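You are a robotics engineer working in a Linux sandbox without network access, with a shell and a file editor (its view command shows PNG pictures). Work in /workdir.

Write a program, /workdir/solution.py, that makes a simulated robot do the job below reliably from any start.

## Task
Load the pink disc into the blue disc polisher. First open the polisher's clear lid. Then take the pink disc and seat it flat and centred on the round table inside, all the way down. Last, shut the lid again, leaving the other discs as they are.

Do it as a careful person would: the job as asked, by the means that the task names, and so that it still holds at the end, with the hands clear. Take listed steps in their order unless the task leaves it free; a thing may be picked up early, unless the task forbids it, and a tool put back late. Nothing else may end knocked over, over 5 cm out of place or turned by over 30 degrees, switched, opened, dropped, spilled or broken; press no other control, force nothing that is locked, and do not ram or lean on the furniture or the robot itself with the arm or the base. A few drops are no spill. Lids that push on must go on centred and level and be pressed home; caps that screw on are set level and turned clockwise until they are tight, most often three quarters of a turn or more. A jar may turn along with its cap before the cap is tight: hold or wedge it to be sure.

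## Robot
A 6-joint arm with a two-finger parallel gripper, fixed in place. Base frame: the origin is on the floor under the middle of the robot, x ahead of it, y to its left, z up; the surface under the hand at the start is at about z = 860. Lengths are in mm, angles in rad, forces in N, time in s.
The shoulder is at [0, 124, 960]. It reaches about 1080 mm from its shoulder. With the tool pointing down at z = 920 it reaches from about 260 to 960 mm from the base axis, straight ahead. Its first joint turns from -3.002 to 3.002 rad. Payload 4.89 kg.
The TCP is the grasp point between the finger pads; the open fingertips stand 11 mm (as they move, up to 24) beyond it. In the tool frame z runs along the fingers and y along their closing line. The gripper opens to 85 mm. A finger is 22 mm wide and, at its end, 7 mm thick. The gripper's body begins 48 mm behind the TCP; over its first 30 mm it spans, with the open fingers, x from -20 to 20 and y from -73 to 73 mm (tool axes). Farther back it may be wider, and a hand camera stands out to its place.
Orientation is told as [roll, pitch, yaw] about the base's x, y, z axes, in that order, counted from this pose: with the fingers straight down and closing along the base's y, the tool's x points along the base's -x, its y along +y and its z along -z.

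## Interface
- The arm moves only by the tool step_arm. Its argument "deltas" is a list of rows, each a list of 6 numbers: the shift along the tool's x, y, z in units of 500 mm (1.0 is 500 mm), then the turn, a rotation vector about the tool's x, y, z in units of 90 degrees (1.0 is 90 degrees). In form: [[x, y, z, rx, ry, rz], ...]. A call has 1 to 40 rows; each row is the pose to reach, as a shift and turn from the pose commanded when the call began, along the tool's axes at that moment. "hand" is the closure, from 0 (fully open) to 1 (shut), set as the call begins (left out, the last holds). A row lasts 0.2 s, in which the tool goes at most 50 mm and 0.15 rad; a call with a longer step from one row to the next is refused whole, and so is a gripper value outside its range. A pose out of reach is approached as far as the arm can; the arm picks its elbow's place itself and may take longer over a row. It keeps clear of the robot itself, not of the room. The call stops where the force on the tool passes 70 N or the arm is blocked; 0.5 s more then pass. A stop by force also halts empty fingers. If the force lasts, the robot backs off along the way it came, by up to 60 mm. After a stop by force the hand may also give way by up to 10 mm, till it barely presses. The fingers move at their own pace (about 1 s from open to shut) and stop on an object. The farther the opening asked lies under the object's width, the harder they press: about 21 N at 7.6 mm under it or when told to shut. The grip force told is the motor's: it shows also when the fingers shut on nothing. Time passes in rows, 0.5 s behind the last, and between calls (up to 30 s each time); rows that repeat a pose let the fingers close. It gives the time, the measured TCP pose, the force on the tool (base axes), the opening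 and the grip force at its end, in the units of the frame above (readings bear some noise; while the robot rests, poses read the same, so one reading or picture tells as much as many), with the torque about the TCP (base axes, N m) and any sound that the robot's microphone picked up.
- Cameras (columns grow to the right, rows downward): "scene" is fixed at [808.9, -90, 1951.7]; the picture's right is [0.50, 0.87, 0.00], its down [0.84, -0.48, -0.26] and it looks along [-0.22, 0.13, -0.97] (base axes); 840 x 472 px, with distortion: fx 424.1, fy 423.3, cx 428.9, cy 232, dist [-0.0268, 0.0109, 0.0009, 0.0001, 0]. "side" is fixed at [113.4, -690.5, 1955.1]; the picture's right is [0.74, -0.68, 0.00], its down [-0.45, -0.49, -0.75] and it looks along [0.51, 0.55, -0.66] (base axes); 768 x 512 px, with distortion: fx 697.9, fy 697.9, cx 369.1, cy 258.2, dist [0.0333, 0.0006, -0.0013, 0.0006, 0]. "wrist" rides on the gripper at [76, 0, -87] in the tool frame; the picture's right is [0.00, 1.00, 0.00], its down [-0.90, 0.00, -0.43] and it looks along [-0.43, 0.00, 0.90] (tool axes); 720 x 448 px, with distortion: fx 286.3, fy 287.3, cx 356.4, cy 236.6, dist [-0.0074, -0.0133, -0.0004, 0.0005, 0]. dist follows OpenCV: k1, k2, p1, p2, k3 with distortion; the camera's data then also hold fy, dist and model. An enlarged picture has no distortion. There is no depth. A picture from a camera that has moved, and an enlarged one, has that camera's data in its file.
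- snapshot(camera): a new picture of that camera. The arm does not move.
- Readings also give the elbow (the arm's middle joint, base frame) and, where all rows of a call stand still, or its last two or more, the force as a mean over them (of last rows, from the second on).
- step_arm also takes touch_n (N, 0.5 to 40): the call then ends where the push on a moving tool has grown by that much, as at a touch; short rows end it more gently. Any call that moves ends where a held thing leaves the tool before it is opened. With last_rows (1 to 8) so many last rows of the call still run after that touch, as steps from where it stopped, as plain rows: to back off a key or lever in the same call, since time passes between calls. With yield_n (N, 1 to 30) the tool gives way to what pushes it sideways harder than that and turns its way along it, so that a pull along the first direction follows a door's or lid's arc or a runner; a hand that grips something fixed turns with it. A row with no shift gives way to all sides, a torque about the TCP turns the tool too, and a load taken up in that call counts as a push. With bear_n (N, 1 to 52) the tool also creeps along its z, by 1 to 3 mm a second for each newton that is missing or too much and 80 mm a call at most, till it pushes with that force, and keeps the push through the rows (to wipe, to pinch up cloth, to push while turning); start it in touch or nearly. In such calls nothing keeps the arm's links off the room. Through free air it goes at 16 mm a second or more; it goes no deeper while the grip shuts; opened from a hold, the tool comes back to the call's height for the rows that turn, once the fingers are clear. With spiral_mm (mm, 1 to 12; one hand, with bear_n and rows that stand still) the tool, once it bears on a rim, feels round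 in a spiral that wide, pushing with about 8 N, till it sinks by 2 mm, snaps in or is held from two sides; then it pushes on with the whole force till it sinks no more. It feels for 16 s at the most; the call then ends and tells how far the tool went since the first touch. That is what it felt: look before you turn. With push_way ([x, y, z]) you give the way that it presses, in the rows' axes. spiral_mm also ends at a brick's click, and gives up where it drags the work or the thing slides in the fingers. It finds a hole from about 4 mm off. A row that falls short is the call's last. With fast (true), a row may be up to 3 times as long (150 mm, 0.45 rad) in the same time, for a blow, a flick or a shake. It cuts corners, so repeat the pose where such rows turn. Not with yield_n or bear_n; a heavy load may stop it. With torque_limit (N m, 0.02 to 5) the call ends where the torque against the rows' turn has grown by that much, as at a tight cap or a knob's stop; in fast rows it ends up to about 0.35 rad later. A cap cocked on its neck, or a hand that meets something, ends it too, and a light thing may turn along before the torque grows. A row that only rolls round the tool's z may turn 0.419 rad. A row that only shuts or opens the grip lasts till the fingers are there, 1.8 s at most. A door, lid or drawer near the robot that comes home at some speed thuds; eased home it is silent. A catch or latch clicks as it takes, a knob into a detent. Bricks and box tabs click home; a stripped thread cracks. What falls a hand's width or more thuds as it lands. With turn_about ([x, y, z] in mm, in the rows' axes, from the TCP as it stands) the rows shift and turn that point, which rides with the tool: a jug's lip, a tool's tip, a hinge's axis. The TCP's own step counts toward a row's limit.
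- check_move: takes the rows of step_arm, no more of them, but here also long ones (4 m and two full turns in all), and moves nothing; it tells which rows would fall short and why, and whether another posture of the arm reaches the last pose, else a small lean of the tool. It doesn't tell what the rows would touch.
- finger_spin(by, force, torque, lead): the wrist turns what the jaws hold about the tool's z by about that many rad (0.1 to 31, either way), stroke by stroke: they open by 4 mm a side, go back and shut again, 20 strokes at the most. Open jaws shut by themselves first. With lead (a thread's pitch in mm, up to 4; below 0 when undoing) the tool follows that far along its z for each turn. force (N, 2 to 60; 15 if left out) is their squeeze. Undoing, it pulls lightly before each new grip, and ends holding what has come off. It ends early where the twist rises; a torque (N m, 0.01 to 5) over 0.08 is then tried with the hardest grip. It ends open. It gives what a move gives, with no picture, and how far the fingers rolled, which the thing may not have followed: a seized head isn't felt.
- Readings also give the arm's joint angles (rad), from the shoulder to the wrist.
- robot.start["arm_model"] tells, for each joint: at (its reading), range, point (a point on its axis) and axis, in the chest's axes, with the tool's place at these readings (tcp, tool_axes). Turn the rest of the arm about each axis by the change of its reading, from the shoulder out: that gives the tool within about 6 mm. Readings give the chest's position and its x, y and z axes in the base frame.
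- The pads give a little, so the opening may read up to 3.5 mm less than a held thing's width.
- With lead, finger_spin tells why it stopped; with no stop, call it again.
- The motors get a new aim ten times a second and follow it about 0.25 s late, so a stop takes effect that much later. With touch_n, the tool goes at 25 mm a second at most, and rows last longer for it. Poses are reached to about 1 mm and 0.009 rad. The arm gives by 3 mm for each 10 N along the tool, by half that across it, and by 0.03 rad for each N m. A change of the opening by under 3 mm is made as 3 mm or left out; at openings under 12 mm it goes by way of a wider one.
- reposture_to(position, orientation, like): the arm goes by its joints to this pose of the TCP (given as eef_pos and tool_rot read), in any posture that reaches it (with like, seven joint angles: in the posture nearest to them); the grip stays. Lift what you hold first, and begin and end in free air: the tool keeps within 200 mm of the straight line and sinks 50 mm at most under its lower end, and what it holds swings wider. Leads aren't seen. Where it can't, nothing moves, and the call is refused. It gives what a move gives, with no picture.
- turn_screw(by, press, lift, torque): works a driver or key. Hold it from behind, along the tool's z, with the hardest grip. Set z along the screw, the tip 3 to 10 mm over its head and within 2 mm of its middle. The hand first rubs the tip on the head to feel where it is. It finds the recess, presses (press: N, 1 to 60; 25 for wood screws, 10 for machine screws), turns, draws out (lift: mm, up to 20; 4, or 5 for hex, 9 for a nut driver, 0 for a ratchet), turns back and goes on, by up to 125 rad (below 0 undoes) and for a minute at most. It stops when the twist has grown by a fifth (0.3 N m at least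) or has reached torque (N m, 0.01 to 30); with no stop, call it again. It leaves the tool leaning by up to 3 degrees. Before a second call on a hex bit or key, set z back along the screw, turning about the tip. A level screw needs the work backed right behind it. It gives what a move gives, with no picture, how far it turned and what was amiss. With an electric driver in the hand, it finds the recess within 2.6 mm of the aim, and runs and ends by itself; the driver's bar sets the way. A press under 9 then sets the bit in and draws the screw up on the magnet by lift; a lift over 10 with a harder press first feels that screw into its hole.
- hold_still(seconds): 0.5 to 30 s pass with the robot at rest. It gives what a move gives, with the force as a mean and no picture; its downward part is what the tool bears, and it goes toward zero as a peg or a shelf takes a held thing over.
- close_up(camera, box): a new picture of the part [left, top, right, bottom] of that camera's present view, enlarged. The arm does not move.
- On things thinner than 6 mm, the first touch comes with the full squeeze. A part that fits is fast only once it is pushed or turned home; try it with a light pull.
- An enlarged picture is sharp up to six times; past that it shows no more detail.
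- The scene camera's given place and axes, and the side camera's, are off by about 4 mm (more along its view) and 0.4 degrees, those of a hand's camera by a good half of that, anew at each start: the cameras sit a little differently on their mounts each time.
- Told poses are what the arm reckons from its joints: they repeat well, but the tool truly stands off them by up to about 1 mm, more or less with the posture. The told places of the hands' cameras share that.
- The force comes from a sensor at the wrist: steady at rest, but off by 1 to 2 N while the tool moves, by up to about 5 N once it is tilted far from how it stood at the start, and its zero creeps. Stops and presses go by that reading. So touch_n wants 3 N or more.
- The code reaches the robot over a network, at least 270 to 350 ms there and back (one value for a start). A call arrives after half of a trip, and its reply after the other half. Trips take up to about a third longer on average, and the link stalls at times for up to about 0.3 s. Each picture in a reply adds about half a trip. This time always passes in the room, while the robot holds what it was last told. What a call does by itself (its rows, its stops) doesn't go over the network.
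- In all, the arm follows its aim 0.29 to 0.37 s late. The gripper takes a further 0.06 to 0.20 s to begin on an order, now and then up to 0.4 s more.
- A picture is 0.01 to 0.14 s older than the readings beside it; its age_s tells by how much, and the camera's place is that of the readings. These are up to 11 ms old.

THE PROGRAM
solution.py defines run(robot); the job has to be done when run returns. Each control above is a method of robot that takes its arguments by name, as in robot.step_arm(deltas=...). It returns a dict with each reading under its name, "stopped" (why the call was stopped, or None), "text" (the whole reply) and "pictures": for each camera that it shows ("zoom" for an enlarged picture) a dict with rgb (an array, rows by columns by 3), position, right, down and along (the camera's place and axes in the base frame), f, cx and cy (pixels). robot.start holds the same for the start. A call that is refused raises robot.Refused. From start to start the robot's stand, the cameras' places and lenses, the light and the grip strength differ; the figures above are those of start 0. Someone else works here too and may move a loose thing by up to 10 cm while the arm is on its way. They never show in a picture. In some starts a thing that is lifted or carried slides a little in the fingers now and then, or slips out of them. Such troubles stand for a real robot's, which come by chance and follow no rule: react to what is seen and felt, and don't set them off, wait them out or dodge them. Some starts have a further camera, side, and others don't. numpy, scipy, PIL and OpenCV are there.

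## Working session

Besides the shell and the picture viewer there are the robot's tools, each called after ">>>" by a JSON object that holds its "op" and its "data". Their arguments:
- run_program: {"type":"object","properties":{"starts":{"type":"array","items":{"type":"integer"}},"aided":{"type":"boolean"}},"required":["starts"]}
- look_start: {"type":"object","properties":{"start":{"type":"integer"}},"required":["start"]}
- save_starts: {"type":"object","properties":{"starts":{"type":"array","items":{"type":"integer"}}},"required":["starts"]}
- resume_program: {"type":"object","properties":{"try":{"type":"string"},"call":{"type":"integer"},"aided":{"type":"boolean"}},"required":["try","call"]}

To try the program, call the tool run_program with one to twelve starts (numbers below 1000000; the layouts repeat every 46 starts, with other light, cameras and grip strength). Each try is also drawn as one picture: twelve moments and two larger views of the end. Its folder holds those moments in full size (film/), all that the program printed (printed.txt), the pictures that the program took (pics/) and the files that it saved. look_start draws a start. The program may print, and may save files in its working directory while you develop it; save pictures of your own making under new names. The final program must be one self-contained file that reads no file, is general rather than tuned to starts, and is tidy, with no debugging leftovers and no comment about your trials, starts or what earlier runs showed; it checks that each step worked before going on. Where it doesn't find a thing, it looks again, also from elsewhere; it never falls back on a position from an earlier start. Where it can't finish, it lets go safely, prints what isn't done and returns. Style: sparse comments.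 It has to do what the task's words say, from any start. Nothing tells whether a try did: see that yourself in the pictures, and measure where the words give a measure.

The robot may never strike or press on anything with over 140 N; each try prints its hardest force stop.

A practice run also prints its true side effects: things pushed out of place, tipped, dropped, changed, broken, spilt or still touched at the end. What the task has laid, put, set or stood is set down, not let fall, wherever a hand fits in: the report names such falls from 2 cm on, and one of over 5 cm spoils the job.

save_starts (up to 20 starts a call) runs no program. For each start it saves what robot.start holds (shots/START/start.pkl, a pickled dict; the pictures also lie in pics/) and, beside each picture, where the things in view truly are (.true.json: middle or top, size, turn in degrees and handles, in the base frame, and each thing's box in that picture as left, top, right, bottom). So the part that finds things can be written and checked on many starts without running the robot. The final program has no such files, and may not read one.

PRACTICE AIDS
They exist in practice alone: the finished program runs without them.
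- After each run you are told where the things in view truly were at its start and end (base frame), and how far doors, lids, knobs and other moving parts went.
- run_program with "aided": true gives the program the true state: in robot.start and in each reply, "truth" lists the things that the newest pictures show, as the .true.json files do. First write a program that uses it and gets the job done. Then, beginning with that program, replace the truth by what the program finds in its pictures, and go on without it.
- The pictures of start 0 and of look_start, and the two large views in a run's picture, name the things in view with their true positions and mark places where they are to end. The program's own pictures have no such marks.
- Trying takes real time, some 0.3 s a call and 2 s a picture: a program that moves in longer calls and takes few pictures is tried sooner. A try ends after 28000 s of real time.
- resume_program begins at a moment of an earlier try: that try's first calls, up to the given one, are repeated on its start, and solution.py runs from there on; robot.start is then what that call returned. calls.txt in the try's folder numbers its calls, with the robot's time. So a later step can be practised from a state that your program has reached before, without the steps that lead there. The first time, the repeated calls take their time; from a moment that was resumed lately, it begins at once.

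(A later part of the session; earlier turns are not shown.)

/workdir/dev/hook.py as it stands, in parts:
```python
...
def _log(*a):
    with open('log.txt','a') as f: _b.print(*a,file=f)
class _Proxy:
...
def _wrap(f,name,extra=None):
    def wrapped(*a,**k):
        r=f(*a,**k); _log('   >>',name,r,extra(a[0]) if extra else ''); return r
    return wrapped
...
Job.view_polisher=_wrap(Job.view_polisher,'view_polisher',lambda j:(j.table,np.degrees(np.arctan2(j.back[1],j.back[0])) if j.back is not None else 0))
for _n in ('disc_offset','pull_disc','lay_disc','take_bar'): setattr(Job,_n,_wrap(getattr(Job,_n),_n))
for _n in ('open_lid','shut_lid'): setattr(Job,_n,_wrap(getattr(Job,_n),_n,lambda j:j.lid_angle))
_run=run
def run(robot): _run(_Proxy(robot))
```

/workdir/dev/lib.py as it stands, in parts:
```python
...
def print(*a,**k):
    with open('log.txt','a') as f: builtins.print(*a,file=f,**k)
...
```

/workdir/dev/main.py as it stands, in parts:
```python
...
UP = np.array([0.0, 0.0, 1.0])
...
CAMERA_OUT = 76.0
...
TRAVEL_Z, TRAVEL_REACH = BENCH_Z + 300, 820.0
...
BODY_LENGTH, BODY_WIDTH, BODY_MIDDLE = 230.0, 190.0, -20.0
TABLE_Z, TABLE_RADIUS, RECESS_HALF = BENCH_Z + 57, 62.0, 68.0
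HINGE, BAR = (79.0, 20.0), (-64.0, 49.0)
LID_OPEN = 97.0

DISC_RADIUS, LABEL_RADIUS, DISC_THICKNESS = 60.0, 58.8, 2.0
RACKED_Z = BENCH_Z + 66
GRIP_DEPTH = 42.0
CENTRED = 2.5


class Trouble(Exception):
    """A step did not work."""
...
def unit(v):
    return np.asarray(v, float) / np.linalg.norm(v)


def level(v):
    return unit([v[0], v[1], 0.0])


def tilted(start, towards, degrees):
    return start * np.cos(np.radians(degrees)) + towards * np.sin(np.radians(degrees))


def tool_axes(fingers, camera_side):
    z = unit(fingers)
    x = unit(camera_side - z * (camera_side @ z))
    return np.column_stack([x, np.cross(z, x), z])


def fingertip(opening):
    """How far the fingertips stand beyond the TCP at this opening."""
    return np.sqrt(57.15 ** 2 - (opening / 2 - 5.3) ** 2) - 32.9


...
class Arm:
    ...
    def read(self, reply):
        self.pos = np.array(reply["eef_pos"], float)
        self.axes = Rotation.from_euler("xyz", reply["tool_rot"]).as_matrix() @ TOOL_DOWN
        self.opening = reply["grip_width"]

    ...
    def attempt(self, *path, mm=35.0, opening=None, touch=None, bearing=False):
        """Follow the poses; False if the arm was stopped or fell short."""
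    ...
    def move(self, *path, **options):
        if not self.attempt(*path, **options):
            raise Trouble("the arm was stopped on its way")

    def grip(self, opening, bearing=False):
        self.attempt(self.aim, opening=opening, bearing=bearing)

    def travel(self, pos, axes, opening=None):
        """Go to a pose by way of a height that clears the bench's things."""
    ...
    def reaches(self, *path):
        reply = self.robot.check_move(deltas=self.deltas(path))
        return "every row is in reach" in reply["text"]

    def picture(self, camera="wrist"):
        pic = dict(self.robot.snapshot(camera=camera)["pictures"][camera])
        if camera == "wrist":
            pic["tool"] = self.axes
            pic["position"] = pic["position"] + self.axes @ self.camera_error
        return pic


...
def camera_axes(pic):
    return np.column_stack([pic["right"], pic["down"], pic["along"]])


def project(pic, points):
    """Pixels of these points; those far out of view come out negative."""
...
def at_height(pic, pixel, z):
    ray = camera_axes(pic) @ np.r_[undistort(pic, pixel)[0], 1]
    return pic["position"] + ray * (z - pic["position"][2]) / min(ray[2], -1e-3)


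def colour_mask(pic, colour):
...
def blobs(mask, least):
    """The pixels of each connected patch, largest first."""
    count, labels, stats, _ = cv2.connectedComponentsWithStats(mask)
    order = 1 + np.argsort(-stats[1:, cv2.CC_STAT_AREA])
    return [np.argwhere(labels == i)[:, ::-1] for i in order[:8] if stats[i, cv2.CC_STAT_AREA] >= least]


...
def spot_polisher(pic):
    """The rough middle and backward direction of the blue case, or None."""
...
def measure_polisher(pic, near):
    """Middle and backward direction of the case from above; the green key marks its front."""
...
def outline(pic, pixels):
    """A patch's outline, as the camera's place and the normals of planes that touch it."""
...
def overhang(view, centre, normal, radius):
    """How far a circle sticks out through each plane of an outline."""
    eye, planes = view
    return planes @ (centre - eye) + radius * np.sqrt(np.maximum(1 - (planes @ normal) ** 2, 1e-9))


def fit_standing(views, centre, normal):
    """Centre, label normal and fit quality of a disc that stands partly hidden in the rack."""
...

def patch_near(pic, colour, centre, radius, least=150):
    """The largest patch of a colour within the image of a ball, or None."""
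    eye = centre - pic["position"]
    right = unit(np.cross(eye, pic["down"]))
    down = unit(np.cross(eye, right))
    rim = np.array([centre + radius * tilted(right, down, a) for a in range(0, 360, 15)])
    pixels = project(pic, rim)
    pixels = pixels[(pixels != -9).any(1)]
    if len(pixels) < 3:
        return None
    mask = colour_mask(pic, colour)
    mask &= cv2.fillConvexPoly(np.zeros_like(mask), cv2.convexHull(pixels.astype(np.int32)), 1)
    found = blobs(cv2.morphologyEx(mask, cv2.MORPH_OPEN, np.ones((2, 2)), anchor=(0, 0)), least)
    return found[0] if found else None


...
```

View /tmp/m2.png

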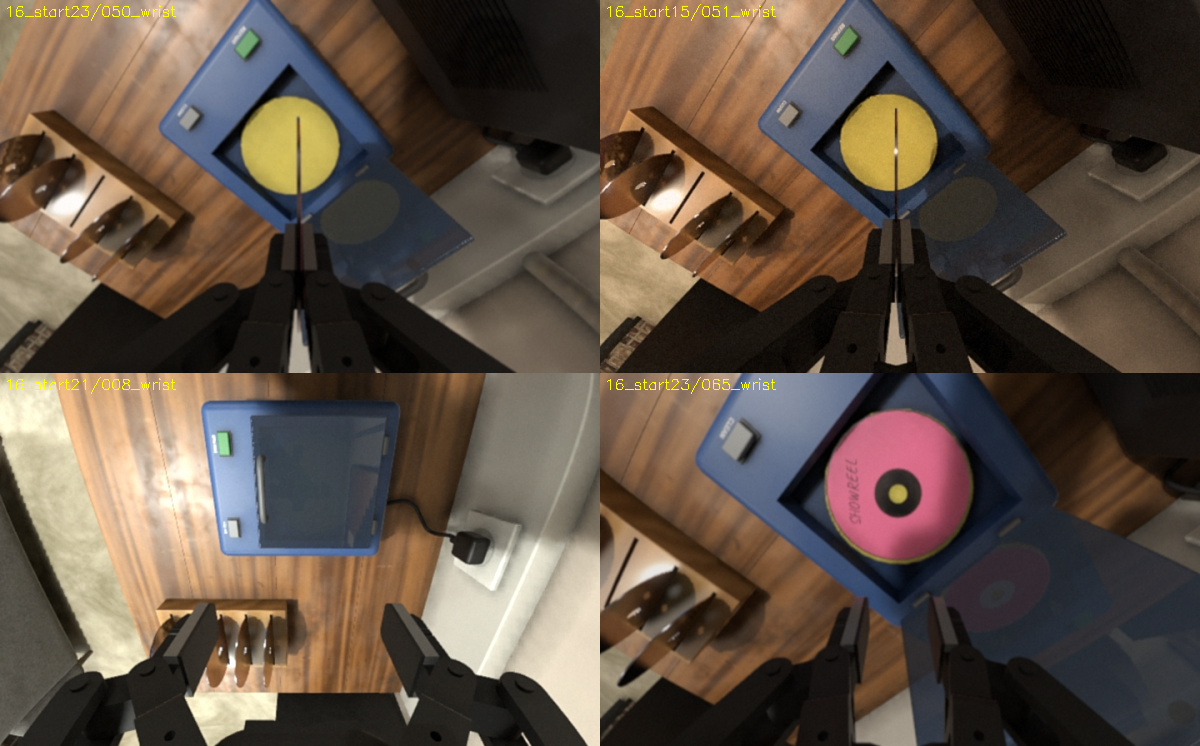

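```bash
cd /workdir/runs; for s in 15 20 29 21; do echo == $s; grep -E "pull_disc|lay_disc" 016_start$s/log.txt | grep -v ">>" | sed -n 3,9p | cut -c1-100; done; grep -h "truth" 016_start15/log.txt | tail -2; grep -h "lay_disc truth" 016_start*/log.txt | cut -c1-80
```

```text
== 15
34 pull_disc 71.9 [ 834.  -226.1  965.8] f [-0.1  0.5  1.2] w 1.7 q6 -2.798  
35 pull_disc 73.8 [ 833.6 -225.8 1014.7] f [0.2 0.5 0.5] w 1.7 q6 -2.796  
36 pull_disc 75.8 [ 834.  -225.1 1124.9] f [0.7 0.9 0.4] w 1.7 q6 -2.794  
37 lay_disc 80.8 [ 748.2   94.1 1134.8] f [0.1 0.3 0.3] w 2.0 q6 -0.061  
38 lay_disc truth [([749.0, 94.0, 1058.0], 90, -180.0)] [96.0]
39 lay_disc 82.8 [ 748.7   93.9 1059.4] f [0.4 0.4 1.8] w 2.0 q6 -0.061  
40 lay_disc 84.7 [ 748.7   94.1 1053.6] f [-0.2  0.3  2. ] w 2.0 q6 -0.061 stopped in row 5: the for
== 20
34 pull_disc 71.8 [ 833.7 -225.4  965.6] f [-0.2  0.4  0.1] w 1.7 q6 -2.801  
35 pull_disc 73.8 [ 834. -224. 1015.] f [ 0.4  0.1 -0.6] w 1.7 q6 -2.801  
36 pull_disc 75.8 [ 833.8 -225.2 1125.6] f [ 0.4  0.  -0.5] w 1.7 q6 -2.803  
37 lay_disc 80.7 [ 747.    95.6 1133.6] f [ 0.4 -0.3 -0.3] w 1.7 q6 -0.066  
38 lay_disc truth [([747.0, 95.0, 1090.0], 90, -179.0)] [96.7]
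39 lay_disc 82.7 [ 748.    95.1 1058.8] f [-0.1  0.6  0.4] w 1.7 q6 -0.058  
40 lay_disc 87.2 [ 749.6   95.6 1027.5] f [0.6 0.4 1. ] w 1.7 q6 -0.058 stopped in row 18: the force
== 29
34 pull_disc 74.2 [ 833.7 -155.9  966.9] f [ 0.  -0.4  0. ] w 1.6 q6 -2.723  
35 pull_disc 76.2 [ 833.1 -156.2 1016.4] f [-0.2  0.  -0.3] w 1.6 q6 -2.716  
36 pull_disc 78.2 [ 832.3 -156.3 1126.8] f [ 0.  -0.2 -0.3] w 1.6 q6 -2.724  
37 lay_disc 83.2 [ 749.1  165.8 1134.9] f [ 0.1 -0.3 -0.4] w 1.9 q6 0.042  
38 lay_disc truth [([750.0, 166.0, 1084.0], 90, -180.0)] [96.1]
39 lay_disc 85.3 [ 749.   165.5 1059.9] f [-0.1 -0.1  0.1] w 1.9 q6 0.042  
40 lay_disc 90.0 [ 749.1  165.3 1027.4] f [ 0.3 -0.3  1.2] w 1.9 q6 0.051 stopped in row 19: the for
== 21
34 pull_disc 75.2 [ 868.7 -119.9  965.8] f [-0.1 -0.6  0.8] w 1.6 q6 -2.662  
35 pull_disc 77.2 [ 868.1 -119.6 1014.7] f [ 0.  -0.9  0.3] w 1.6 q6 -2.662  
36 pull_disc 79.3 [ 868.2 -119.7 1126. ] f [-0.1 -0.9  0.6] w 1.6 q6 -2.662  
37 lay_disc 84.3 [ 784.2  200.9 1133.7] f [ 0.2 -1.2  0.6] w 1.6 q6 0.093  
38 lay_disc truth [([784.0, 201.0, 1090.0], 90, 180.0)] [96.2]
39 lay_disc 86.5 [ 783.9  200.6 1059.4] f [ 0.4 -0.5  0.4] w 1.6 q6 0.091  
40 lay_disc 92.1 [ 784.5  201.3 1020.7] f [-0.3 -0.9  1.2] w 1.6 q6 0.091 stopped in row 23: the for
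38 lay_disc truth [([749.0, 94.0, 1058.0], 90, -180.0)] [96.0]
50 view_table truth [([749.0, 86.0, 918.0], 0, 180.0)] [96.1]
38 lay_disc truth [([749.0, 94.0, 1058.0], 90, -180.0)] [96.0]
38 lay_disc truth [([750.0, 166.0, 1093.0], 90, -180.0)] [96.8]
38 lay_disc truth [([747.0, 95.0, 1090.0], 90, -179.0)] [96.7]
38 lay_disc truth [([784.0, 201.0, 1090.0], 90, 180.0)] [96.2]
39 lay_disc truth [([785.0, 130.0, 1097.0], 90, 180.0)] [96.5]
38 lay_disc truth [([713.0, 130.0, 1093.0], 90, -180.0)] [96.4]
38 lay_disc truth [([749.0, 165.0, 1094.0], 90, -180.0)] [96.3]
38 lay_disc truth [([750.0, 96.0, 1094.0], 90, 180.0)] [97.0]
38 lay_disc truth [([786.0, 200.0, 1094.0], 90, -180.0)] [96.7]
39 lay_disc truth [([782.0, 130.0, 1095.0], 90, -180.0)] [96.5]
38 lay_disc truth [([712.0, 130.0, 1090.0], 90, -180.0)] [96.3]
38 lay_disc truth [([750.0, 166.0, 1084.0], 90, -180.0)] [96.1]
```

```bash
cd /workdir/dev; python3 - <<'E'
s=open('main.py').read()
head=s[:s.index("def patch_near(")]
head=head.replace("""HINGE, BAR = (79.0, 20.0), (-64.0, 49.0)
LID_OPEN = 97.0
""","""HINGE, BAR = (79.0, 20.0), (-64.0, 49.0)
KEY_Z, KEY_BEARING = TABLE_Z + 24, 155.2
LID_OPEN = 97.0
""").replace("GRIP_DEPTH = 42.0\nCENTRED = 2.5\n","GRIP_DEPTH = 42.0\nCENTRED, TOLERATED = 2.0, 3.5\n")
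tail='''def fit_lying(view, centre, radius):
    """Centre of a circle, and whether it lies flat at the table's height."""
    fit = least_squares(lambda p: overhang(view, p, UP, radius), centre, loss="soft_l1", f_scale=0.5)
    return fit.x, np.median(abs(fit.fun)) < 1 and abs(fit.x[2] - TABLE_Z) < 9


def patch_near(pic, colour, centre, radius, least=150, gap=1):
    """The largest patch of a colour within the image of a ball, or None."""
    eye = centre - pic["position"]
    right = unit(np.cross(eye, pic["down"]))
    down = unit(np.cross(eye, right))
    rim = np.array([centre + radius * tilted(right, down, a) for a in range(0, 360, 15)])
    pixels = project(pic, rim)
    pixels = pixels[(pixels != -9).any(1)]
    if len(pixels) < 3:
        return None
    mask = colour_mask(pic, colour)
    mask &= cv2.fillConvexPoly(np.zeros_like(mask), cv2.convexHull(pixels.astype(np.int32)), 1)
    mask = cv2.morphologyEx(mask, cv2.MORPH_OPEN, np.ones((3, 3)))
    found = blobs(cv2.morphologyEx(mask, cv2.MORPH_CLOSE, np.ones((1, gap))), least)
    return found[0] if found else None


# ---------------------------------------------------------------- the job

class Job:
    def __init__(self, robot):
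        self.robot = robot
        self.arm = Arm(robot)
        self.table = self.back = self.left = None
        self.lid_angle = 0.0
        self.slot = None
        self.disc_taken = False

    # ---- finding the polisher

    def place_polisher(self, table, back):
        self.table, self.back = np.r_[table[:2], TABLE_Z], level(back)
        self.left = np.cross(UP, self.back)

    def overviews(self):
        yield from self.robot.start["pictures"].values()
        for bearing in (0, 45, -45, 90, -90):
            out = tilted(np.array([1.0, 0, 0]), np.array([0, 1.0, 0]), bearing)
            self.arm.travel(500 * out + UP * (TRAVEL_Z + 130), tool_axes(-UP, -out), opening=85)
            yield self.arm.picture("scene")
            yield self.arm.picture()

    def view_polisher(self, middle, back):
        """Look from opposite sides; the mean of two views is free of the hand camera's error."""
        centred = False
        for turn in (-1, 1, -1, 1, -1):
            side = turn * np.cross(UP, back)
            pose = np.r_[middle[:2], TRAVEL_Z] - 36 * side, tool_axes(-UP, side)
            if not self.arm.reaches(pose):
                return False
            self.arm.travel(*pose, opening=85)
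            found = measure_polisher(self.arm.picture(), middle)
            if found is None:
                return False
            shift = np.linalg.norm((found[0] - middle)[:2])
            if centred and shift < 18:
                back = unit(back + found[1])
                self.place_polisher((middle + found[0]) / 2 - BODY_MIDDLE * back, back)
                return True
            (middle, back), centred = found, shift < 30
        return False

    def find_polisher(self):
        for pic in self.overviews():
            rough = spot_polisher(pic)
            if rough is not None and self.view_polisher(*rough):
                return
        raise Trouble("the polisher was not found")

    def measure_table(self):
        """Views from opposite sides give the table's middle and the hand camera's own error."""
        arm, looks = self.arm, []
        for side in (self.left, -self.left):
            axes = tool_axes(-UP, side)
            clear = self.table - 60 * self.back + 190 * UP, axes
            arm.move(clear, (self.table + 125 * UP - (CAMERA_OUT - 30) * side, axes))
            pic = arm.picture()
            arm.move(clear)
            patch = patch_near(pic, "yellow", self.table, 110, least=3000)
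            if patch is None:
                raise Trouble("the table is not in sight")
            looks.append((pic["tool"], *outline(pic, patch)))

        def residuals(p):
            return np.concatenate([overhang((eye + axes @ p[2:], planes), np.r_[p[:2], TABLE_Z], UP, TABLE_RADIUS)
                                   for axes, eye, planes in looks])

        fit = least_squares(residuals, np.r_[self.table[:2], 0, 0, 0], loss="soft_l1", f_scale=0.5)
        if np.median(abs(fit.fun)) > 1.2 or np.linalg.norm(fit.x[2:]) > 14:
            raise Trouble("the table could not be measured")
        self.place_polisher(fit.x, self.back)
        arm.camera_error = arm.camera_error + fit.x[2:]

    def look_inside(self, colour, radius, opening=None):
        """The middle of the table or of the disc lying flat on it, else None.

        If that is farther off than the recess allows, the polisher has been moved."""
        guess = self.table
        for _ in range(3):
            self.arm.move((guess + 217 * UP, tool_axes(-UP, self.left - self.back)), opening=opening)
            pic = self.arm.picture()
            patch = patch_near(pic, colour, guess, 170, least=1500, gap=11)
            if patch is None:
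                return None
            seen = at_height(pic, patch.mean(0), TABLE_Z)
            if np.linalg.norm(seen - guess) < 15:
                break
            guess = seen
        centre, flat = fit_lying(outline(pic, patch), seen, radius)
        if not flat:
            return None
        centre[2] = TABLE_Z
        if np.linalg.norm(centre - self.table) > 12:
            key = patch_near(pic, "green", centre, 160, least=60)
            if key is None:
                raise Trouble("the polisher has been moved")
            spoke = level(at_height(pic, key.mean(0), KEY_Z) - centre)
            self.place_polisher(centre, tilted(spoke, np.cross(spoke, UP), KEY_BEARING))
        return centre

    # ---- the lid

    def at_bar(self, angle, away=0.0):
        """The hand on the lid's bar, which rolls in the pads. Its sideways lean saves reach."""
        swing = Rotation.from_rotvec(np.radians(angle) * self.left)
        bar = (self.table + HINGE[0] * self.back + HINGE[1] * UP
               + swing.apply((BAR[0] - HINGE[0]) * self.back + (BAR[1] - HINGE[1]) * UP))
        fingers = tilted(tilted(self.back, -UP, 55 + 0.37 * angle), -self.left, 28)
        return bar - (14 + away) * fingers, tool_axes(fingers, self.left)

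    def before_lid(self):
        pos, axes = self.at_bar(self.lid_angle, 45)
        return np.r_[(pos - 130 * self.back)[:2], max(pos[2], TRAVEL_Z - 40)], axes

    def angle_in_hand(self):
        spoke = self.arm.pos + 14 * self.arm.axes[:, 2] - self.table - HINGE[0] * self.back - HINGE[1] * UP
        shut = np.arctan2(BAR[1] - HINGE[1], HINGE[0] - BAR[0])
        return max(np.degrees(np.arctan2(spoke[2], -spoke @ self.back) - shut), 0)

    def has_bar(self):
        return 5 < self.arm.opening < 11.5

    def leave_bar(self, angle):
        self.arm.grip(21, bearing=True)
        self.arm.move(self.at_bar(angle, 45), mm=10)

    def take_bar(self):
        arm = self.arm
        arm.move(self.before_lid(), self.at_bar(self.lid_angle, 45), opening=21)
        for angle in self.lid_angle + np.array([0, 3, -4, -8] if self.lid_angle > 8 else [0]):
            arm.move(self.at_bar(angle, 40))
            if arm.attempt(self.at_bar(angle), mm=5, touch=6):
                arm.grip(4, bearing=True)
                if self.has_bar():
                    self.lid_angle = angle
                    return
            self.leave_bar(angle)
        arm.move(self.before_lid())
        raise Trouble("the lid's handle could not be gripped")

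    def turn_lid(self, end, tolerance):
        arm = self.arm
        self.take_bar()
        angles = np.linspace(self.lid_angle, max(end, 3), int(abs(end - self.lid_angle) / 3) + 2)[1:]
        if arm.attempt(*map(self.at_bar, angles), bearing=True) and end == 0:
            arm.attempt(self.at_bar(0), self.at_bar(-1), mm=1.5, touch=6, bearing=True)
        held, self.lid_angle = self.has_bar(), self.angle_in_hand()
        self.leave_bar(self.lid_angle)
        arm.move(self.before_lid())
        if not held or abs(self.lid_angle - end) > tolerance:
            raise Trouble("the lid did not follow the hand")

    def open_lid(self):
        if self.lid_angle < 5:
            self.find_polisher()
        if self.lid_angle < LID_OPEN - 6:
            self.turn_lid(LID_OPEN, 6)
        self.measure_table()

    def shut_lid(self):
        if self.lid_angle > LID_OPEN - 6 and self.look_inside("pink", LABEL_RADIUS) is None:
            raise Trouble("the pink disc is no longer seen on the table")
        self.turn_lid(0, 2)

    # ---- taking the disc

    def search_disc(self):
        """Rough poses of pink discs, seen from the bench's front."""
        for across, ahead in ((-220, -300), (-50, -380), (-380, -380), (150, -280)):
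            pose = (np.r_[(self.table + across * self.left + ahead * self.back)[:2], TRAVEL_Z],
                    tool_axes(tilted(-UP, self.back, 10), -self.back))
            if not self.arm.reaches(pose):
                continue
            self.arm.travel(*pose, opening=24)
            pic = self.arm.picture()
            for patch in blobs(colour_mask(pic, "pink"), 150):
                top = at_height(pic, patch.mean(0), RACKED_Z + 25)
                if np.linalg.norm(top[:2]) > 1100:
                    continue
                centre, normal, quality = fit_standing([outline(pic, patch)], top - 25 * UP, -self.back)
                if quality > 0.3 and abs(centre[2] - RACKED_Z) < 45:
                    yield centre, normal

    def grasp_axes(self, centre, normal):
        """Fingers in the disc's plane, leaning towards the robot only if reach asks for it."""
        side = np.cross(UP, level(normal))
        for lean in (0, 15, 30):
            axes = tool_axes(tilted(-UP, side * np.sign(side @ centre), lean), side)
            pos = centre - GRIP_DEPTH * axes[:, 2]
            if self.arm.reaches((pos + 150 * UP, axes), (pos, axes)):
                return axes
        raise Trouble("the pink disc is out of reach")

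    def locate_disc(self, centre, normal):
        """The disc's pose from two close views, the last just before the grasp; None if unsure."""
        arm = self.arm
        for _ in range(4):
            axes = self.grasp_axes(centre, normal)
            views, guess = [], centre
            for ahead, above in ((110, 150), (35, 118)):
                arm.move((centre + ahead * level(normal) + above * UP - 20 * axes[:, 0], axes))
                pic = arm.picture()
                patch = patch_near(pic, "pink", centre, 150)
                if patch is None:
                    return None
                views.append(outline(pic, patch))
                centre, normal, quality = fit_standing(views, centre, normal)
            if quality > 0.35 and np.linalg.norm(centre - guess) < 15:
                return centre, normal, axes
        return None

    def holds_disc(self):
        return 0.5 < self.arm.opening < 5

    def pull_disc(self, centre, normal, axes):
        """Grip the disc deep by its faces and draw it out of its slot."""
        arm = self.arm
        # It leans in its slot; the grip stands it upright.
        face = level(normal)
        centre = centre - normal * DISC_THICKNESS / 2 + face * normal[2] * 35
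        fingers = axes[:, 2] - face * (axes[:, 2] @ face)
        axes = tool_axes(fingers, axes[:, 0] - face * (axes[:, 0] @ face))
        pos = centre - GRIP_DEPTH * axes[:, 2]
        clear = (pos + 75 * UP, axes)
        arm.move(clear, opening=24)
        if arm.attempt((pos, axes), mm=5, touch=4):
            self.slot = pos, axes
            arm.grip(0)
            if (self.holds_disc() and arm.attempt((pos + 50 * UP, axes), mm=12) and self.holds_disc()
                    and arm.attempt((pos + 160 * UP, axes), mm=25) and self.holds_disc()):
                return True
        if self.holds_disc():
            raise Trouble("the pink disc could not be drawn out")
        if arm.pos[2] < clear[0][2]:
            arm.grip(24)
            arm.move(clear, mm=15)
        return False

    def take_disc(self):
        for centre, normal in self.search_disc():
            found = self.locate_disc(centre, normal)
            if found is not None:
                return self.pull_disc(*found)
        raise Trouble("the pink disc was not found")

    # ---- laying the disc in

    def lay_disc(self):
        """Stand the disc on the table, tip it, and let it down on the lower finger.

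        The hand cannot lie level in the recess, but one finger fits into a corner of it."""
        arm = self.arm
        table = self.look_inside("yellow", TABLE_RADIUS)
        if table is None:
            raise Trouble("the table is not in sight")
        self.place_polisher(table, self.back)
        inward = unit(self.back + self.left)
        side = np.cross(UP, inward)

        def fingers(pitch):
            return tilted(inward, -UP, pitch)

        def by_rim(forward, height, pitch, length):
            rim = self.table + forward * inward + height * UP
            return rim - length * fingers(pitch), tool_axes(fingers(pitch), side)

        def by_finger(forward, height, pitch, opening):
            axes = tool_axes(fingers(pitch), side)
            tip = self.table + forward * inward + height * UP
            return tip - fingertip(opening) * axes[:, 2] + opening / 2 * axes[:, 1], axes

        # The disc may have slid in the fingers: the touch tells how far it stands out.
        longest = 2 * DISC_RADIUS + fingertip(0)
        arm.move(by_rim(10, 4, 90, longest))
        if arm.attempt(by_rim(10, -15, 90, GRIP_DEPTH + DISC_RADIUS), mm=2, touch=4) or not self.holds_disc():
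            raise Trouble("the pink disc was not felt on the table")
        length = arm.pos[2] - TABLE_Z

        landing, pitch = 55.5, 45.0
        tipping = [by_rim(10 + (landing - 10) * k, 3, 90 + (pitch - 90) * k, length)
                   for k in np.linspace(0, 1, 11)]
        arm.attempt(*tipping, by_rim(landing, 1.2, pitch, length))
        arm.grip(8)

        def under_rim(slope, pitch, overlap, opening):
            tip = (np.array([landing, 0]) + 2 * DISC_RADIUS * tilted(np.array([-1, 0]), np.array([0, 1]), slope)
                   + overlap * tilted(np.array([1, 0]), np.array([0, -1]), pitch))
            return by_finger(*tip, pitch, opening)

        overlap = min(14.0, longest - length)
        arm.move(under_rim(pitch - 2, pitch, overlap, 8), mm=5)
        arm.grip(32)
        arm.move(under_rim(25, 47, overlap, 32), under_rim(15, 50, overlap, 32),
                 by_finger(-57, 9, 58, 32), by_finger(-60.5, 3.5, 72, 32), mm=4)
        arm.move(by_finger(-66, 3.5, 72, 32), mm=2)
        arm.move(by_finger(-72, 30, 72, 32), by_rim(0, 0, 90, 125))

    def disc_offset(self):
        """How far the disc lies from the table's middle; None unless it lies flat on it."""
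        centre = self.look_inside("pink", LABEL_RADIUS, opening=32)
        return None if centre is None else centre - self.table

    def nudge_disc(self, offset):
        """From the nearest corner, push the disc's rim in until the finger meets the table's."""
        arm = self.arm
        corners = [unit(a * self.back + b * self.left) for a in (1, -1) for b in (1, -1)]
        corner = max(corners, key=lambda c: c @ offset)
        side = np.cross(UP, corner)
        axes = tool_axes(tilted(-UP, corner, 25), -side * np.sign(side @ self.back))
        inner_edge = fingertip(0) * axes[:, 2] - 7 * tilted(corner, UP, 25)

        def at(radius, height):
            return self.table + radius * corner + height * UP - inner_edge, axes

        start = min(DISC_RADIUS + offset @ corner + 5.5, 70.5)
        arm.move(at(30, 90), at(start, 25), opening=0)
        if arm.attempt(at(start, -3), mm=3, touch=4):
            arm.attempt(at(TABLE_RADIUS - 1, -3), mm=0.7, touch=4.5)
            arm.move((arm.pos + 2 * corner, axes))
        arm.move((arm.pos + 30 * UP, axes), at(30, 90))

    def load_disc(self):
        offset = self.disc_offset() if self.disc_taken else None
        if offset is None:
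            if not any(self.take_disc() for _ in range(5)):
                raise Trouble("the pink disc kept slipping")
            self.disc_taken = True
            self.lay_disc()
            offset = self.disc_offset()
        for _ in range(4):
            if offset is None or np.linalg.norm(offset) < CENTRED:
                break
            self.nudge_disc(offset)
            offset = self.disc_offset()
        if offset is None:
            raise Trouble("the pink disc does not lie flat on the table")
        if np.linalg.norm(offset) > TOLERATED:
            raise Trouble("the pink disc lies off the table's middle")

    def let_go(self):
        """Put a held disc back where it came from, open the hand and draw it clear."""
        arm = self.arm
        if self.slot is not None and self.holds_disc():
            pos, axes = self.slot
            high = pos + 160 * UP
            arm.attempt((np.r_[arm.pos[:2], high[2]], arm.axes), (high, axes), (pos + 90 * UP, axes))
            arm.attempt((pos, axes), mm=4, touch=4)
        arm.grip(max(arm.opening, 24))
        if arm.pos[2] < TRAVEL_Z - 60:
            arm.attempt((arm.pos - 45 * arm.axes[:, 2], arm.axes), mm=10)
            arm.attempt((np.r_[arm.pos[:2], max(arm.pos[2], TRAVEL_Z - 60)], arm.axes))


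def run(robot):
    job = Job(robot)
    steps = [("open the lid", job.open_lid), ("seat the pink disc", job.load_disc), ("shut the lid", job.shut_lid)]
    for index, (_, step) in enumerate(steps):
        for _ in range(3):
            try:
                step()
                break
            except (Trouble, robot.Refused) as trouble:
                reason = str(trouble)
                job.let_go()
        else:
            print(f"Not done: {', '.join(name for name, _ in steps[index:])} ({reason}).")
            return
'''
open('main.py','w').write(head+tail)
h=open('hook.py').read()
h=h.replace("('disc_offset','pull_disc','lay_disc','take_bar')","('disc_offset','pull_disc','lay_disc','take_bar','look_inside','let_go')").replace("('open_lid','shut_lid')","('turn_lid',)")
h=h.replace("_run=run","""_ti=Trouble.__init__
def _tinit(s,*a): _ti(s,*a); _log('   !! Trouble',*a)
Trouble.__init__=_tinit
fit_lying=_wrap(fit_lying,'fit_lying')
_run=run""")
open('hook.py','w').write(h)
E
cat > t_offline.py <<'E'
import sys,glob,json,cv2,numpy as np,re
sys.path.insert(0,'.')
import main as m
np.set_printoptions(precision=1,suppress=True)
def load(f):
    j=json.load(open(f.replace('.png','.json'))); p={k:(np.array(v) if isinstance(v,list) else v) for k,v in j.items()}
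    p['rgb']=cv2.imread(f)[...,::-1]; return p
if __name__=='__main__':
  for d in sorted(glob.glob('../runs/016_*')):
    L=open(d+'/log.txt').read()
    mm=re.search(r'measure_table None \(array\((.*?)\), array\((.*?)\)\)',L); T,E=np.array(eval(mm[1])),np.array(eval(mm[2]))
    fs=sorted(glob.glob(d+'/pics/*wrist.png')); p=load(fs[8])
    axes=m.tool_axes(-m.UP,np.array([-1.,0,0])); p['position']=p['position']+axes@E
    patch=m.patch_near(p,'yellow',T,170,1500,11); seen=m.at_height(p,patch.mean(0),917)
    c,flat=m.fit_lying(m.outline(p,patch),seen,62)
    key=m.patch_near(p,'green',c,160,60); sp=m.at_height(p,key.mean(0),m.KEY_Z)-c; s=m.level(sp); b=m.tilted(s,np.cross(s,m.UP),m.KEY_BEARING)
    print(d[-7:],T,seen-T,c-T,flat,len(patch),len(key),round(np.linalg.norm(sp[:2]),1),round(np.degrees(np.arctan2(b[1],b[0])),1))
E
python3 t_offline.py
```

```text
start15 [748.9  84.4 917. ] [-6.2 -0.   0. ] [-1.4  0.   2.9] True 10973 510 116.6 44.8
start19 [750.1 156.7 917. ] [-5.4  0.2  0. ] [-0.3  0.2  1.7] True 10747 525 117.0 44.9
start20 [749.3  85.7 917. ] [-5.2  0.1  0. ] [-0.4  0.2  2.6] True 10920 547 116.8 44.9
start21 [783.5 191.1 917. ] [-5.5  0.3  0. ] [-0.7  0.3  2.5] True 10805 526 116.6 44.8
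start22 [785.  120.6 917. ] [-5.2  0.4  0. ] [-0.3  0.4  2.5] True 10776 517 117.2 44.8
start23 [713.2 120.1 917. ] [-5.4 -0.4  0. ] [-0.8 -0.4  3.6] True 11139 541 116.1 44.7
start24 [749.  155.3 917. ] [-5.5 -0.4  0. ] [-0.7 -0.3  2.9] True 10992 560 116.4 44.4
start25 [749.7  86.  917. ] [-5.3  0.4  0. ] [-0.4  0.5  2.5] True 10924 531 116.9 45.0
start26 [786.1 189.7 917. ] [-5.8  0.3  0. ] [-0.8  0.3  1.5] True 10801 521 117.0 44.6
start27 [785.1 120.  917. ] [-5.5  0.2  0. ] [-0.8  0.3  3.1] True 10871 525 116.8 44.9
start28 [713.6 120.  917. ] [-5.6 -0.1  0. ] [-0.7 -0.1  2.3] True 10824 509 117.1 44.8
start29 [748.7 155.5 917. ] [-6.2  0.4  0. ] [-1.1  0.5  1.2] True 10975 529 117.2 44.8
```

```bash
cd /workdir/dev; python3 - <<'E'
import cv2,numpy as np
a=np.zeros((9,9),np.uint8); a[3:7,3:7]=1
for r in (cv2.morphologyEx(a,cv2.MORPH_OPEN,np.ones((2,2)),anchor=(0,0)),cv2.morphologyEx(a,cv2.MORPH_OPEN,np.ones((3,3)))): print(np.argwhere(r).min(0),np.argwhere(r).max(0))
E
cat > t2.py <<'E'
from t_offline import *
from scipy.optimize import least_squares
u=m.unit([1,1,0]); v=m.unit([-1,1,0])
def pn(pic,colour,centre,radius,mode):
    eye = centre - pic["position"]; right = m.unit(np.cross(eye, pic["down"])); down = m.unit(np.cross(eye, right))
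    rim = np.array([centre + radius * m.tilted(right, down, a) for a in range(0, 360, 15)])
    px = m.project(pic, rim); px = px[(px != -9).any(1)]
    mask = m.colour_mask(pic, colour); mask &= cv2.fillConvexPoly(np.zeros_like(mask), cv2.convexHull(px.astype(np.int32)), 1)
    if mode==2: mask=cv2.morphologyEx(mask,cv2.MORPH_OPEN,np.ones((2,2)),anchor=(0,0))
    if mode==3: mask=cv2.morphologyEx(mask,cv2.MORPH_OPEN,np.ones((3,3)))
    return m.blobs(mask,100)[0]
def axes_of(p):
    C=m.camera_axes(p); T=np.array([[0,1,0],[-0.9,0,-0.43],[-0.43,0,0.9]]).T; T/=np.linalg.norm(T,axis=0); return C@T.T
for mode in (2,3,0):
  R=[]
  for d in sorted(glob.glob('../runs/01[56]_*')):
    L=open(d+'/log.txt').read()
    mm=re.search(r'measure_table None \(array\((.*?)\), array\((.*?)\)\)',L); T=np.array(eval(mm[1]))
    t=np.array(eval(re.search(r'locate_disc truth \[\((\[.*?\])',L)[1]))
    fs=sorted(glob.glob(d+'/pics/*wrist.png')); P=[load(f) for f in fs[3:8]]
    looks=[(axes_of(p),*m.outline(p,pn(p,'yellow',T,110,mode))) for p in P[:2]]
    fit=least_squares(lambda q:np.concatenate([m.overhang((e+a@q[2:],pl),np.r_[q[:2],917],m.UP,62) for a,e,pl in looks]),np.r_[T[:2],0,0,0],loss='soft_l1',f_scale=.5)
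    E=fit.x[2:]; views=[]
    for p in P[3:5]:
        p['position']=p['position']+axes_of(p)@E; views.append(m.outline(p,pn(p,'pink',t,150,mode)))
    c,n,q=m.fit_standing(views,t,-u)
    R.append([*E,(c-t)@u,(c-t)@v,(c-t)[2],np.degrees(np.arcsin(n[2])),np.degrees(np.arcsin(n@v)),q*10])
  R=np.array(R); print(mode,len(R),R.mean(0),R.std(0))
E
python3 t2.py
```

```text
[2 2] [5 5]
[3 3] [6 6]
2 22 [-1.6  1.   1.5  0.   0.3 -2.3 -2.7  0.3  9. ] [1.5 1.3 1.8 0.9 0.8 0.8 0.3 0.2 0.8]
3 22 [-1.   0.3  1.9 -0.1  0.4 -2.5 -2.5  0.2  9. ] [1.5 1.3 1.8 0.9 0.8 0.8 0.3 0.3 0.8]
0 22 [-1.   0.3  1.9 -0.1  0.4 -2.5 -2.5  0.2  9. ] [1.5 1.3 1.8 0.9 0.8 0.8 0.3 0.3 0.8]
```

```bash
cd /workdir/dev; python3 - <<'E'
s=open('main.py').read()
old=s[s.index("def fit_lying("):s.index("def patch_near(")]
new='''def fit_lying(view, centre, radius):
    """Centre of a circle that lies flat at the height of the given one, else None."""
    fit = least_squares(lambda p: overhang(view, p, UP, radius), centre, loss="soft_l1", f_scale=0.5)
    if np.median(abs(fit.fun)) > 1 or abs(fit.x[2] - centre[2]) > 7:
        return None
    eye = view[0]
    return eye + (fit.x - eye) * (centre[2] - eye[2]) / (fit.x[2] - eye[2])


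'''
s=s.replace(old,new)
s=s.replace('''    def look_inside(self, colour, radius, opening=None):''','''    def look_inside(self, colour, opening=None):''')
s=s.replace('''        guess = self.table
        for _ in range(3):
''','''        radius, height = (TABLE_RADIUS, 0) if colour == "yellow" else (LABEL_RADIUS, DISC_THICKNESS)
        guess = self.table
        for _ in range(3):
''')
s=s.replace('''        centre, flat = fit_lying(outline(pic, patch), seen, radius)
        if not flat:
            return None
''','''        centre = fit_lying(outline(pic, patch), seen + height * UP, radius)
        if centre is None:
            return None
''').replace('if np.linalg.norm(seen - guess) < 15:','if np.linalg.norm(seen - guess) < 20:')
s=s.replace('look_inside("pink", LABEL_RADIUS)','look_inside("pink")').replace('look_inside("pink", LABEL_RADIUS, opening','look_inside("pink", opening').replace('look_inside("yellow", TABLE_RADIUS)','look_inside("yellow")')
open('main.py','w').write(s)
E
cat > hook_drop.py <<'E'

# ---- experiment: let the disc go above its slot, a little to one side
def run(robot):
    import sys
    P=_Proxy(robot); job=Job(P); arm=job.arm
    tr={}
    for t in robot.start['truth']: tr.setdefault(t['name'],t)
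    W=np.array(tr['disc polisher well']['top'],float); job.place_polisher(W,[1,1,0])
    k=int(round(robot.start['pictures']['scene']['f']*1000))%1000
    D=np.array(tr['disc']['centre'],float); u=job.back
    axes=job.grasp_axes(D,-u)
    arm.travel(D+118*UP,axes,opening=24)
    pos=D+2.8*u-40*axes[:,2]
    arm.move((pos+75*UP,axes),(pos,axes),mm=12); arm.grip(0)
    rs=np.random.RandomState(k); h=rs.uniform(45,100); off=rs.choice([-1,1])*rs.uniform(2,4)
    arm.move((pos+40*UP,axes),(pos+h*UP+off*u,axes),mm=12); arm.grip(6)
    arm.move((pos+150*UP,axes),mm=15)
    P.hold_still(seconds=2)
    arm.travel(np.r_[(job.table-220*job.left-300*job.back)[:2],TRAVEL_Z],tool_axes(tilted(-UP,job.back,10),-job.back),opening=24)
    arm.picture()
    r=robot.snapshot(camera='scene')
    t=[t for t in r['truth'] if t['name']=='disc'][0]; d=np.array(t['centre'])-D
    _log('RESULT h',round(h),'off',round(off,1),'->',round(d@u),round(d@job.left),round(d[2]),t.get('tilt'),t.get('yaw'))
E
cat main.py hook.py hook_drop.py > ../solution.py
```

```text
(no output)
```

>>> {"op": "run_program", "data": {"starts": [14,19,11,26,28,24], "aided": true}}

```text
start 14: the program ran to its end; ended at 26 s after 12 calls; force stops 0; side effects: none; picture: runs/017_start14/film.png
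truly, at the start (base frame, mm): disc polisher lid middle [747.0, 153.0, 940.0], turned to -0.0 degrees (shut 0.0, open 100.0); disc middle [832.0, -157.0, 926.0], turned -45.0 degrees; disc polisher well top [750.0, 156.0, 917.0], turned -45.0 degrees
truly, at the end (base frame, mm): disc polisher lid middle [747.0, 153.0, 940.0], turned to -0.0 degrees (shut 0.0, open 100.0); disc middle [845.0, -160.0, 960.0], turned -45.0 degrees; disc polisher well top [750.0, 156.0, 917.0], turned -45.0 degrees; disc middle [769.0, -221.0, 926.0], turned -45.0 degrees; disc middle [801.0, -189.0, 926.0], turned -45.0 degrees; disc middle [864.0, -126.0, 926.0], turned -45.0 degrees; disc stand middle [834.0, -155.0, 880.0], turned -45.0 degrees; disc middle [896.0, -94.0, 926.0], turned -45.0 degrees; disc polisher clean key middle [709.0, 44.0, 939.0], slid to -0.0 (shut 0.0, open 3.0); disc polisher repair key middle [638.0, 115.0, 939.0], slid to -0.0 (shut 0.0, open 3.0); disc polisher middle [735.0, 142.0, 897.0], turned -45.0 degrees
truly, parts that move: disc polisher lid turns from 0 (shut) to 100 (open) degrees: -0 at the start, -0 to -0 on the way, -0 at the end; disc polisher clean key slides from 0 (shut) to 3 (open) mm: -0 at the start, -0 to -0 on the way, -0 at the end; disc polisher repair key slides from 0 (shut) to 3 (open) mm: -0 at the start, -0 to -0 on the way, -0 at the end; transfer bench third top drawer slides from 0 (shut) to 400 (open) mm: 0 at the start, 0 to 0 on the way, 0 at the end

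start 19: the program ran to its end; ended at 27 s after 12 calls; force stops 0; side effects: none; picture: runs/017_start19/film.png
truly, at the start (base frame, mm): disc polisher lid middle [747.0, 153.0, 940.0], turned to -0.0 degrees (shut 0.0, open 100.0); disc middle [832.0, -157.0, 926.0], turned -45.0 degrees; disc polisher well top [750.0, 156.0, 917.0], turned -45.0 degrees
truly, at the end (base frame, mm): disc polisher lid middle [747.0, 153.0, 940.0], turned to -0.0 degrees (shut 0.0, open 100.0); disc middle [814.0, -176.0, 947.0], turned -45.0 degrees; disc polisher well top [750.0, 156.0, 917.0], turned -45.0 degrees; disc middle [769.0, -221.0, 926.0], turned -45.0 degrees; disc middle [800.0, -190.0, 926.0], turned -45.0 degrees; disc middle [864.0, -126.0, 926.0], turned -45.0 degrees; disc stand middle [834.0, -155.0, 880.0], turned -45.0 degrees; disc middle [896.0, -94.0, 926.0], turned -45.0 degrees; disc polisher clean key middle [709.0, 44.0, 939.0], slid to -0.0 (shut 0.0, open 3.0); disc polisher repair key middle [638.0, 115.0, 939.0], slid to -0.0 (shut 0.0, open 3.0); disc polisher middle [735.0, 142.0, 897.0], turned -45.0 degrees
truly, parts that move: disc polisher lid turns from 0 (shut) to 100 (open) degrees: -0 at the start, -0 to -0 on the way, -0 at the end; disc polisher clean key slides from 0 (shut) to 3 (open) mm: -0 at the start, -0 to -0 on the way, -0 at the end; disc polisher repair key slides from 0 (shut) to 3 (open) mm: -0 at the start, -0 to -0 on the way, -0 at the end; transfer bench third top drawer slides from 0 (shut) to 400 (open) mm: 0 at the start, 0 to 0 on the way, 0 at the end

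start 11: the program crashed; ended at 5 s after 2 calls; force stops 0; side effects: none; picture: runs/017_start11/film.png
truly, at the start (base frame, mm): disc polisher lid middle [782.0, 189.0, 940.0], turned to -0.0 degrees (shut 0.0, open 100.0); disc middle [868.0, -122.0, 926.0], turned -45.0 degrees; disc polisher well top [785.0, 191.0, 917.0], turned -45.0 degrees
truly, at the end (base frame, mm): disc polisher lid middle [782.0, 189.0, 940.0], turned to -0.0 degrees (shut 0.0, open 100.0); disc middle [868.0, -122.0, 926.0], turned -45.0 degrees; disc polisher well top [785.0, 191.0, 917.0], turned -45.0 degrees; disc middle [836.0, -154.0, 926.0], turned -45.0 degrees; disc middle [900.0, -90.0, 926.0], turned -45.0 degrees; disc middle [804.0, -186.0, 926.0], turned -45.0 degrees; disc middle [931.0, -58.0, 926.0], turned -45.0 degrees; disc stand middle [870.0, -120.0, 880.0], turned -45.0 degrees; disc polisher clean key middle [744.0, 79.0, 939.0], slid to -0.0 (shut 0.0, open 3.0); disc polisher repair key middle [673.0, 150.0, 939.0], slid to -0.0 (shut 0.0, open 3.0); disc polisher middle [771.0, 177.0, 897.0], turned -45.0 degrees
truly, parts that move: disc polisher lid turns from 0 (shut) to 100 (open) degrees: -0 at the start, -0 to -0 on the way, -0 at the end; disc polisher clean key slides from 0 (shut) to 3 (open) mm: -0 at the start, -0 to -0 on the way, -0 at the end; disc polisher repair key slides from 0 (shut) to 3 (open) mm: -0 at the start, -0 to -0 on the way, -0 at the end
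Traceback (most recent call last):
  File "solution.py", line 740, in run
    arm.travel(D+118*UP,axes,opening=24)
    ~~~~~~~~~~^^^^^^^^^^^^^^^^^^^^^^^^^^
  File "solution.py", line 139, in travel
    self.move(*path, opening=opening)
    ~~~~~~~~~^^^^^^^^^^^^^^^^^^^^^^^^
  File "solution.py", line 126, in move
    raise Trouble("the arm was stopped on its way")
<run_path>.Trouble: the arm was stopped on its way

start 26: the program crashed; ended at 5 s after 2 calls; force stops 0; side effects: none; picture: runs/017_start26/film.png
truly, at the start (base frame, mm): disc polisher lid middle [782.0, 188.0, 940.0], turned to -0.0 degrees (shut 0.0, open 100.0); disc middle [868.0, -122.0, 926.0], turned -45.0 degrees; disc polisher well top [785.0, 191.0, 917.0], turned -45.0 degrees; disc copier verify key middle [542.0, 287.0, 1037.0], slid to -0.0 (shut 0.0, open 3.0)
truly, at the end (base frame, mm): disc polisher lid middle [782.0, 188.0, 940.0], turned to -0.0 degrees (shut 0.0, open 100.0); disc middle [868.0, -122.0, 926.0], turned -45.0 degrees; disc polisher well top [785.0, 191.0, 917.0], turned -45.0 degrees; disc middle [836.0, -154.0, 926.0], turned -45.0 degrees; disc middle [900.0, -90.0, 926.0], turned -45.0 degrees; disc middle [804.0, -186.0, 926.0], turned -45.0 degrees; disc middle [931.0, -59.0, 926.0], turned -45.0 degrees; disc stand middle [870.0, -120.0, 880.0], turned -45.0 degrees; disc polisher clean key middle [744.0, 79.0, 939.0], slid to -0.0 (shut 0.0, open 3.0); disc polisher repair key middle [673.0, 150.0, 939.0], slid to -0.0 (shut 0.0, open 3.0); disc polisher middle [771.0, 177.0, 897.0], turned -45.0 degrees
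truly, parts that move: disc polisher lid turns from 0 (shut) to 100 (open) degrees: -0 at the start, -0 to -0 on the way, -0 at the end; disc copier verify key slides from 0 (shut) to 3 (open) mm: -0 at the start, -0 to -0 on the way, -0 at the end; disc polisher clean key slides from 0 (shut) to 3 (open) mm: -0 at the start, -0 to -0 on the way, -0 at the end; disc polisher repair key slides from 0 (shut) to 3 (open) mm: -0 at the start, -0 to -0 on the way, -0 at the end
Traceback (most recent call last):
  File "solution.py", line 740, in run
    arm.travel(D+118*UP,axes,opening=24)
    ~~~~~~~~~~^^^^^^^^^^^^^^^^^^^^^^^^^^
  File "solution.py", line 139, in travel
    self.move(*path, opening=opening)
    ~~~~~~~~~^^^^^^^^^^^^^^^^^^^^^^^^
  File "solution.py", line 126, in move
    raise Trouble("the arm was stopped on its way")
<run_path>.Trouble: the arm was stopped on its way

start 28: the program ran to its end; ended at 27 s after 12 calls; force stops 0; side effects: none; picture: runs/017_start28/film.png
truly, at the start (base frame, mm): disc polisher lid middle [712.0, 118.0, 940.0], turned to -0.0 degrees (shut 0.0, open 100.0); disc middle [797.0, -193.0, 926.0], turned -45.0 degrees; disc polisher well top [714.0, 120.0, 917.0], turned -45.0 degrees
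truly, at the end (base frame, mm): disc polisher lid middle [712.0, 118.0, 940.0], turned to -0.0 degrees (shut 0.0, open 100.0); disc middle [792.0, -178.0, 960.0], turned -45.0 degrees; disc polisher well top [714.0, 120.0, 917.0], turned -45.0 degrees; disc middle [734.0, -256.0, 926.0], turned -45.0 degrees; disc middle [765.0, -225.0, 926.0], turned -45.0 degrees; disc middle [829.0, -161.0, 926.0], turned -45.0 degrees; disc stand middle [799.0, -191.0, 880.0], turned -45.0 degrees; disc middle [861.0, -129.0, 926.0], turned -45.0 degrees; disc polisher clean key middle [673.0, 9.0, 939.0], slid to -0.0 (shut 0.0, open 3.0); disc polisher repair key middle [603.0, 79.0, 939.0], slid to -0.0 (shut 0.0, open 3.0); disc polisher middle [700.0, 106.0, 897.0], turned -45.0 degrees
truly, parts that move: disc polisher lid turns from 0 (shut) to 100 (open) degrees: -0 at the start, -0 to -0 on the way, -0 at the end; disc polisher clean key slides from 0 (shut) to 3 (open) mm: -0 at the start, -0 to -0 on the way, -0 at the end; disc polisher repair key slides from 0 (shut) to 3 (open) mm: -0 at the start, -0 to -0 on the way, -0 at the end; transfer bench third top drawer slides from 0 (shut) to 400 (open) mm: 0 at the start, 0 to 0 on the way, 0 at the end

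start 24: the program ran to its end; ended at 26 s after 12 calls; force stops 0; side effects: none; picture: runs/017_start24/film.png
truly, at the start (base frame, mm): disc polisher lid middle [747.0, 153.0, 940.0], turned to -0.0 degrees (shut 0.0, open 100.0); disc middle [832.0, -158.0, 926.0], turned -45.0 degrees; disc polisher well top [750.0, 156.0, 917.0], turned -45.0 degrees
truly, at the end (base frame, mm): disc polisher lid middle [747.0, 153.0, 940.0], turned to -0.0 degrees (shut 0.0, open 100.0); disc middle [860.0, -141.0, 946.0], turned -50.0 degrees; disc polisher well top [750.0, 156.0, 917.0], turned -45.0 degrees; disc middle [769.0, -221.0, 926.0], turned -45.0 degrees; disc middle [801.0, -189.0, 926.0], turned -45.0 degrees; disc middle [869.0, -121.0, 926.0], turned -45.0 degrees; disc stand middle [834.0, -156.0, 880.0], turned -45.0 degrees; disc middle [896.0, -94.0, 926.0], turned -45.0 degrees; disc polisher clean key middle [709.0, 44.0, 939.0], slid to -0.0 (shut 0.0, open 3.0); disc polisher repair key middle [638.0, 115.0, 939.0], slid to -0.0 (shut 0.0, open 3.0); disc polisher middle [735.0, 141.0, 897.0], turned -45.0 degrees
truly, parts that move: disc polisher lid turns from 0 (shut) to 100 (open) degrees: -0 at the start, -0 to -0 on the way, -0 at the end; disc polisher clean key slides from 0 (shut) to 3 (open) mm: -0 at the start, -0 to -0 on the way, -0 at the end; disc polisher repair key slides from 0 (shut) to 3 (open) mm: -0 at the start, -0 to -0 on the way, -0 at the end; transfer bench third top drawer slides from 0 (shut) to 400 (open) mm: 0 at the start, 0 to 0 on the way, 0 at the end
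```

```bash
cd /workdir/runs; grep RESULT 017*/log.txt
```

```text
017_start14/log.txt:RESULT h 70 off 3.1 -> 7 -11 34 90 -45.0
017_start19/log.txt:RESULT h 83 off 3.0 -> -26 -1 21 120 -45.0
017_start24/log.txt:RESULT h 69 off -2.2 -> 32 -8 20 59 -50.0
017_start28/log.txt:RESULT h 70 off 3.1 -> 7 14 34 90 -45.0
```

```bash
cd /workdir; python3 - <<'E'
import cv2,glob,numpy as np
ims=[]
for s in (14,19,24,28):
    f=sorted(glob.glob(f'runs/017_start{s}/pics/*wrist.png'))[-1]
    ims.append(cv2.resize(cv2.imread(f)[20:220,300:560],None,fx=1.5,fy=1.5,interpolation=cv2.INTER_CUBIC))
cv2.imwrite('/tmp/m2.png',np.hstack(ims))
E
```

```text
(no output)
```

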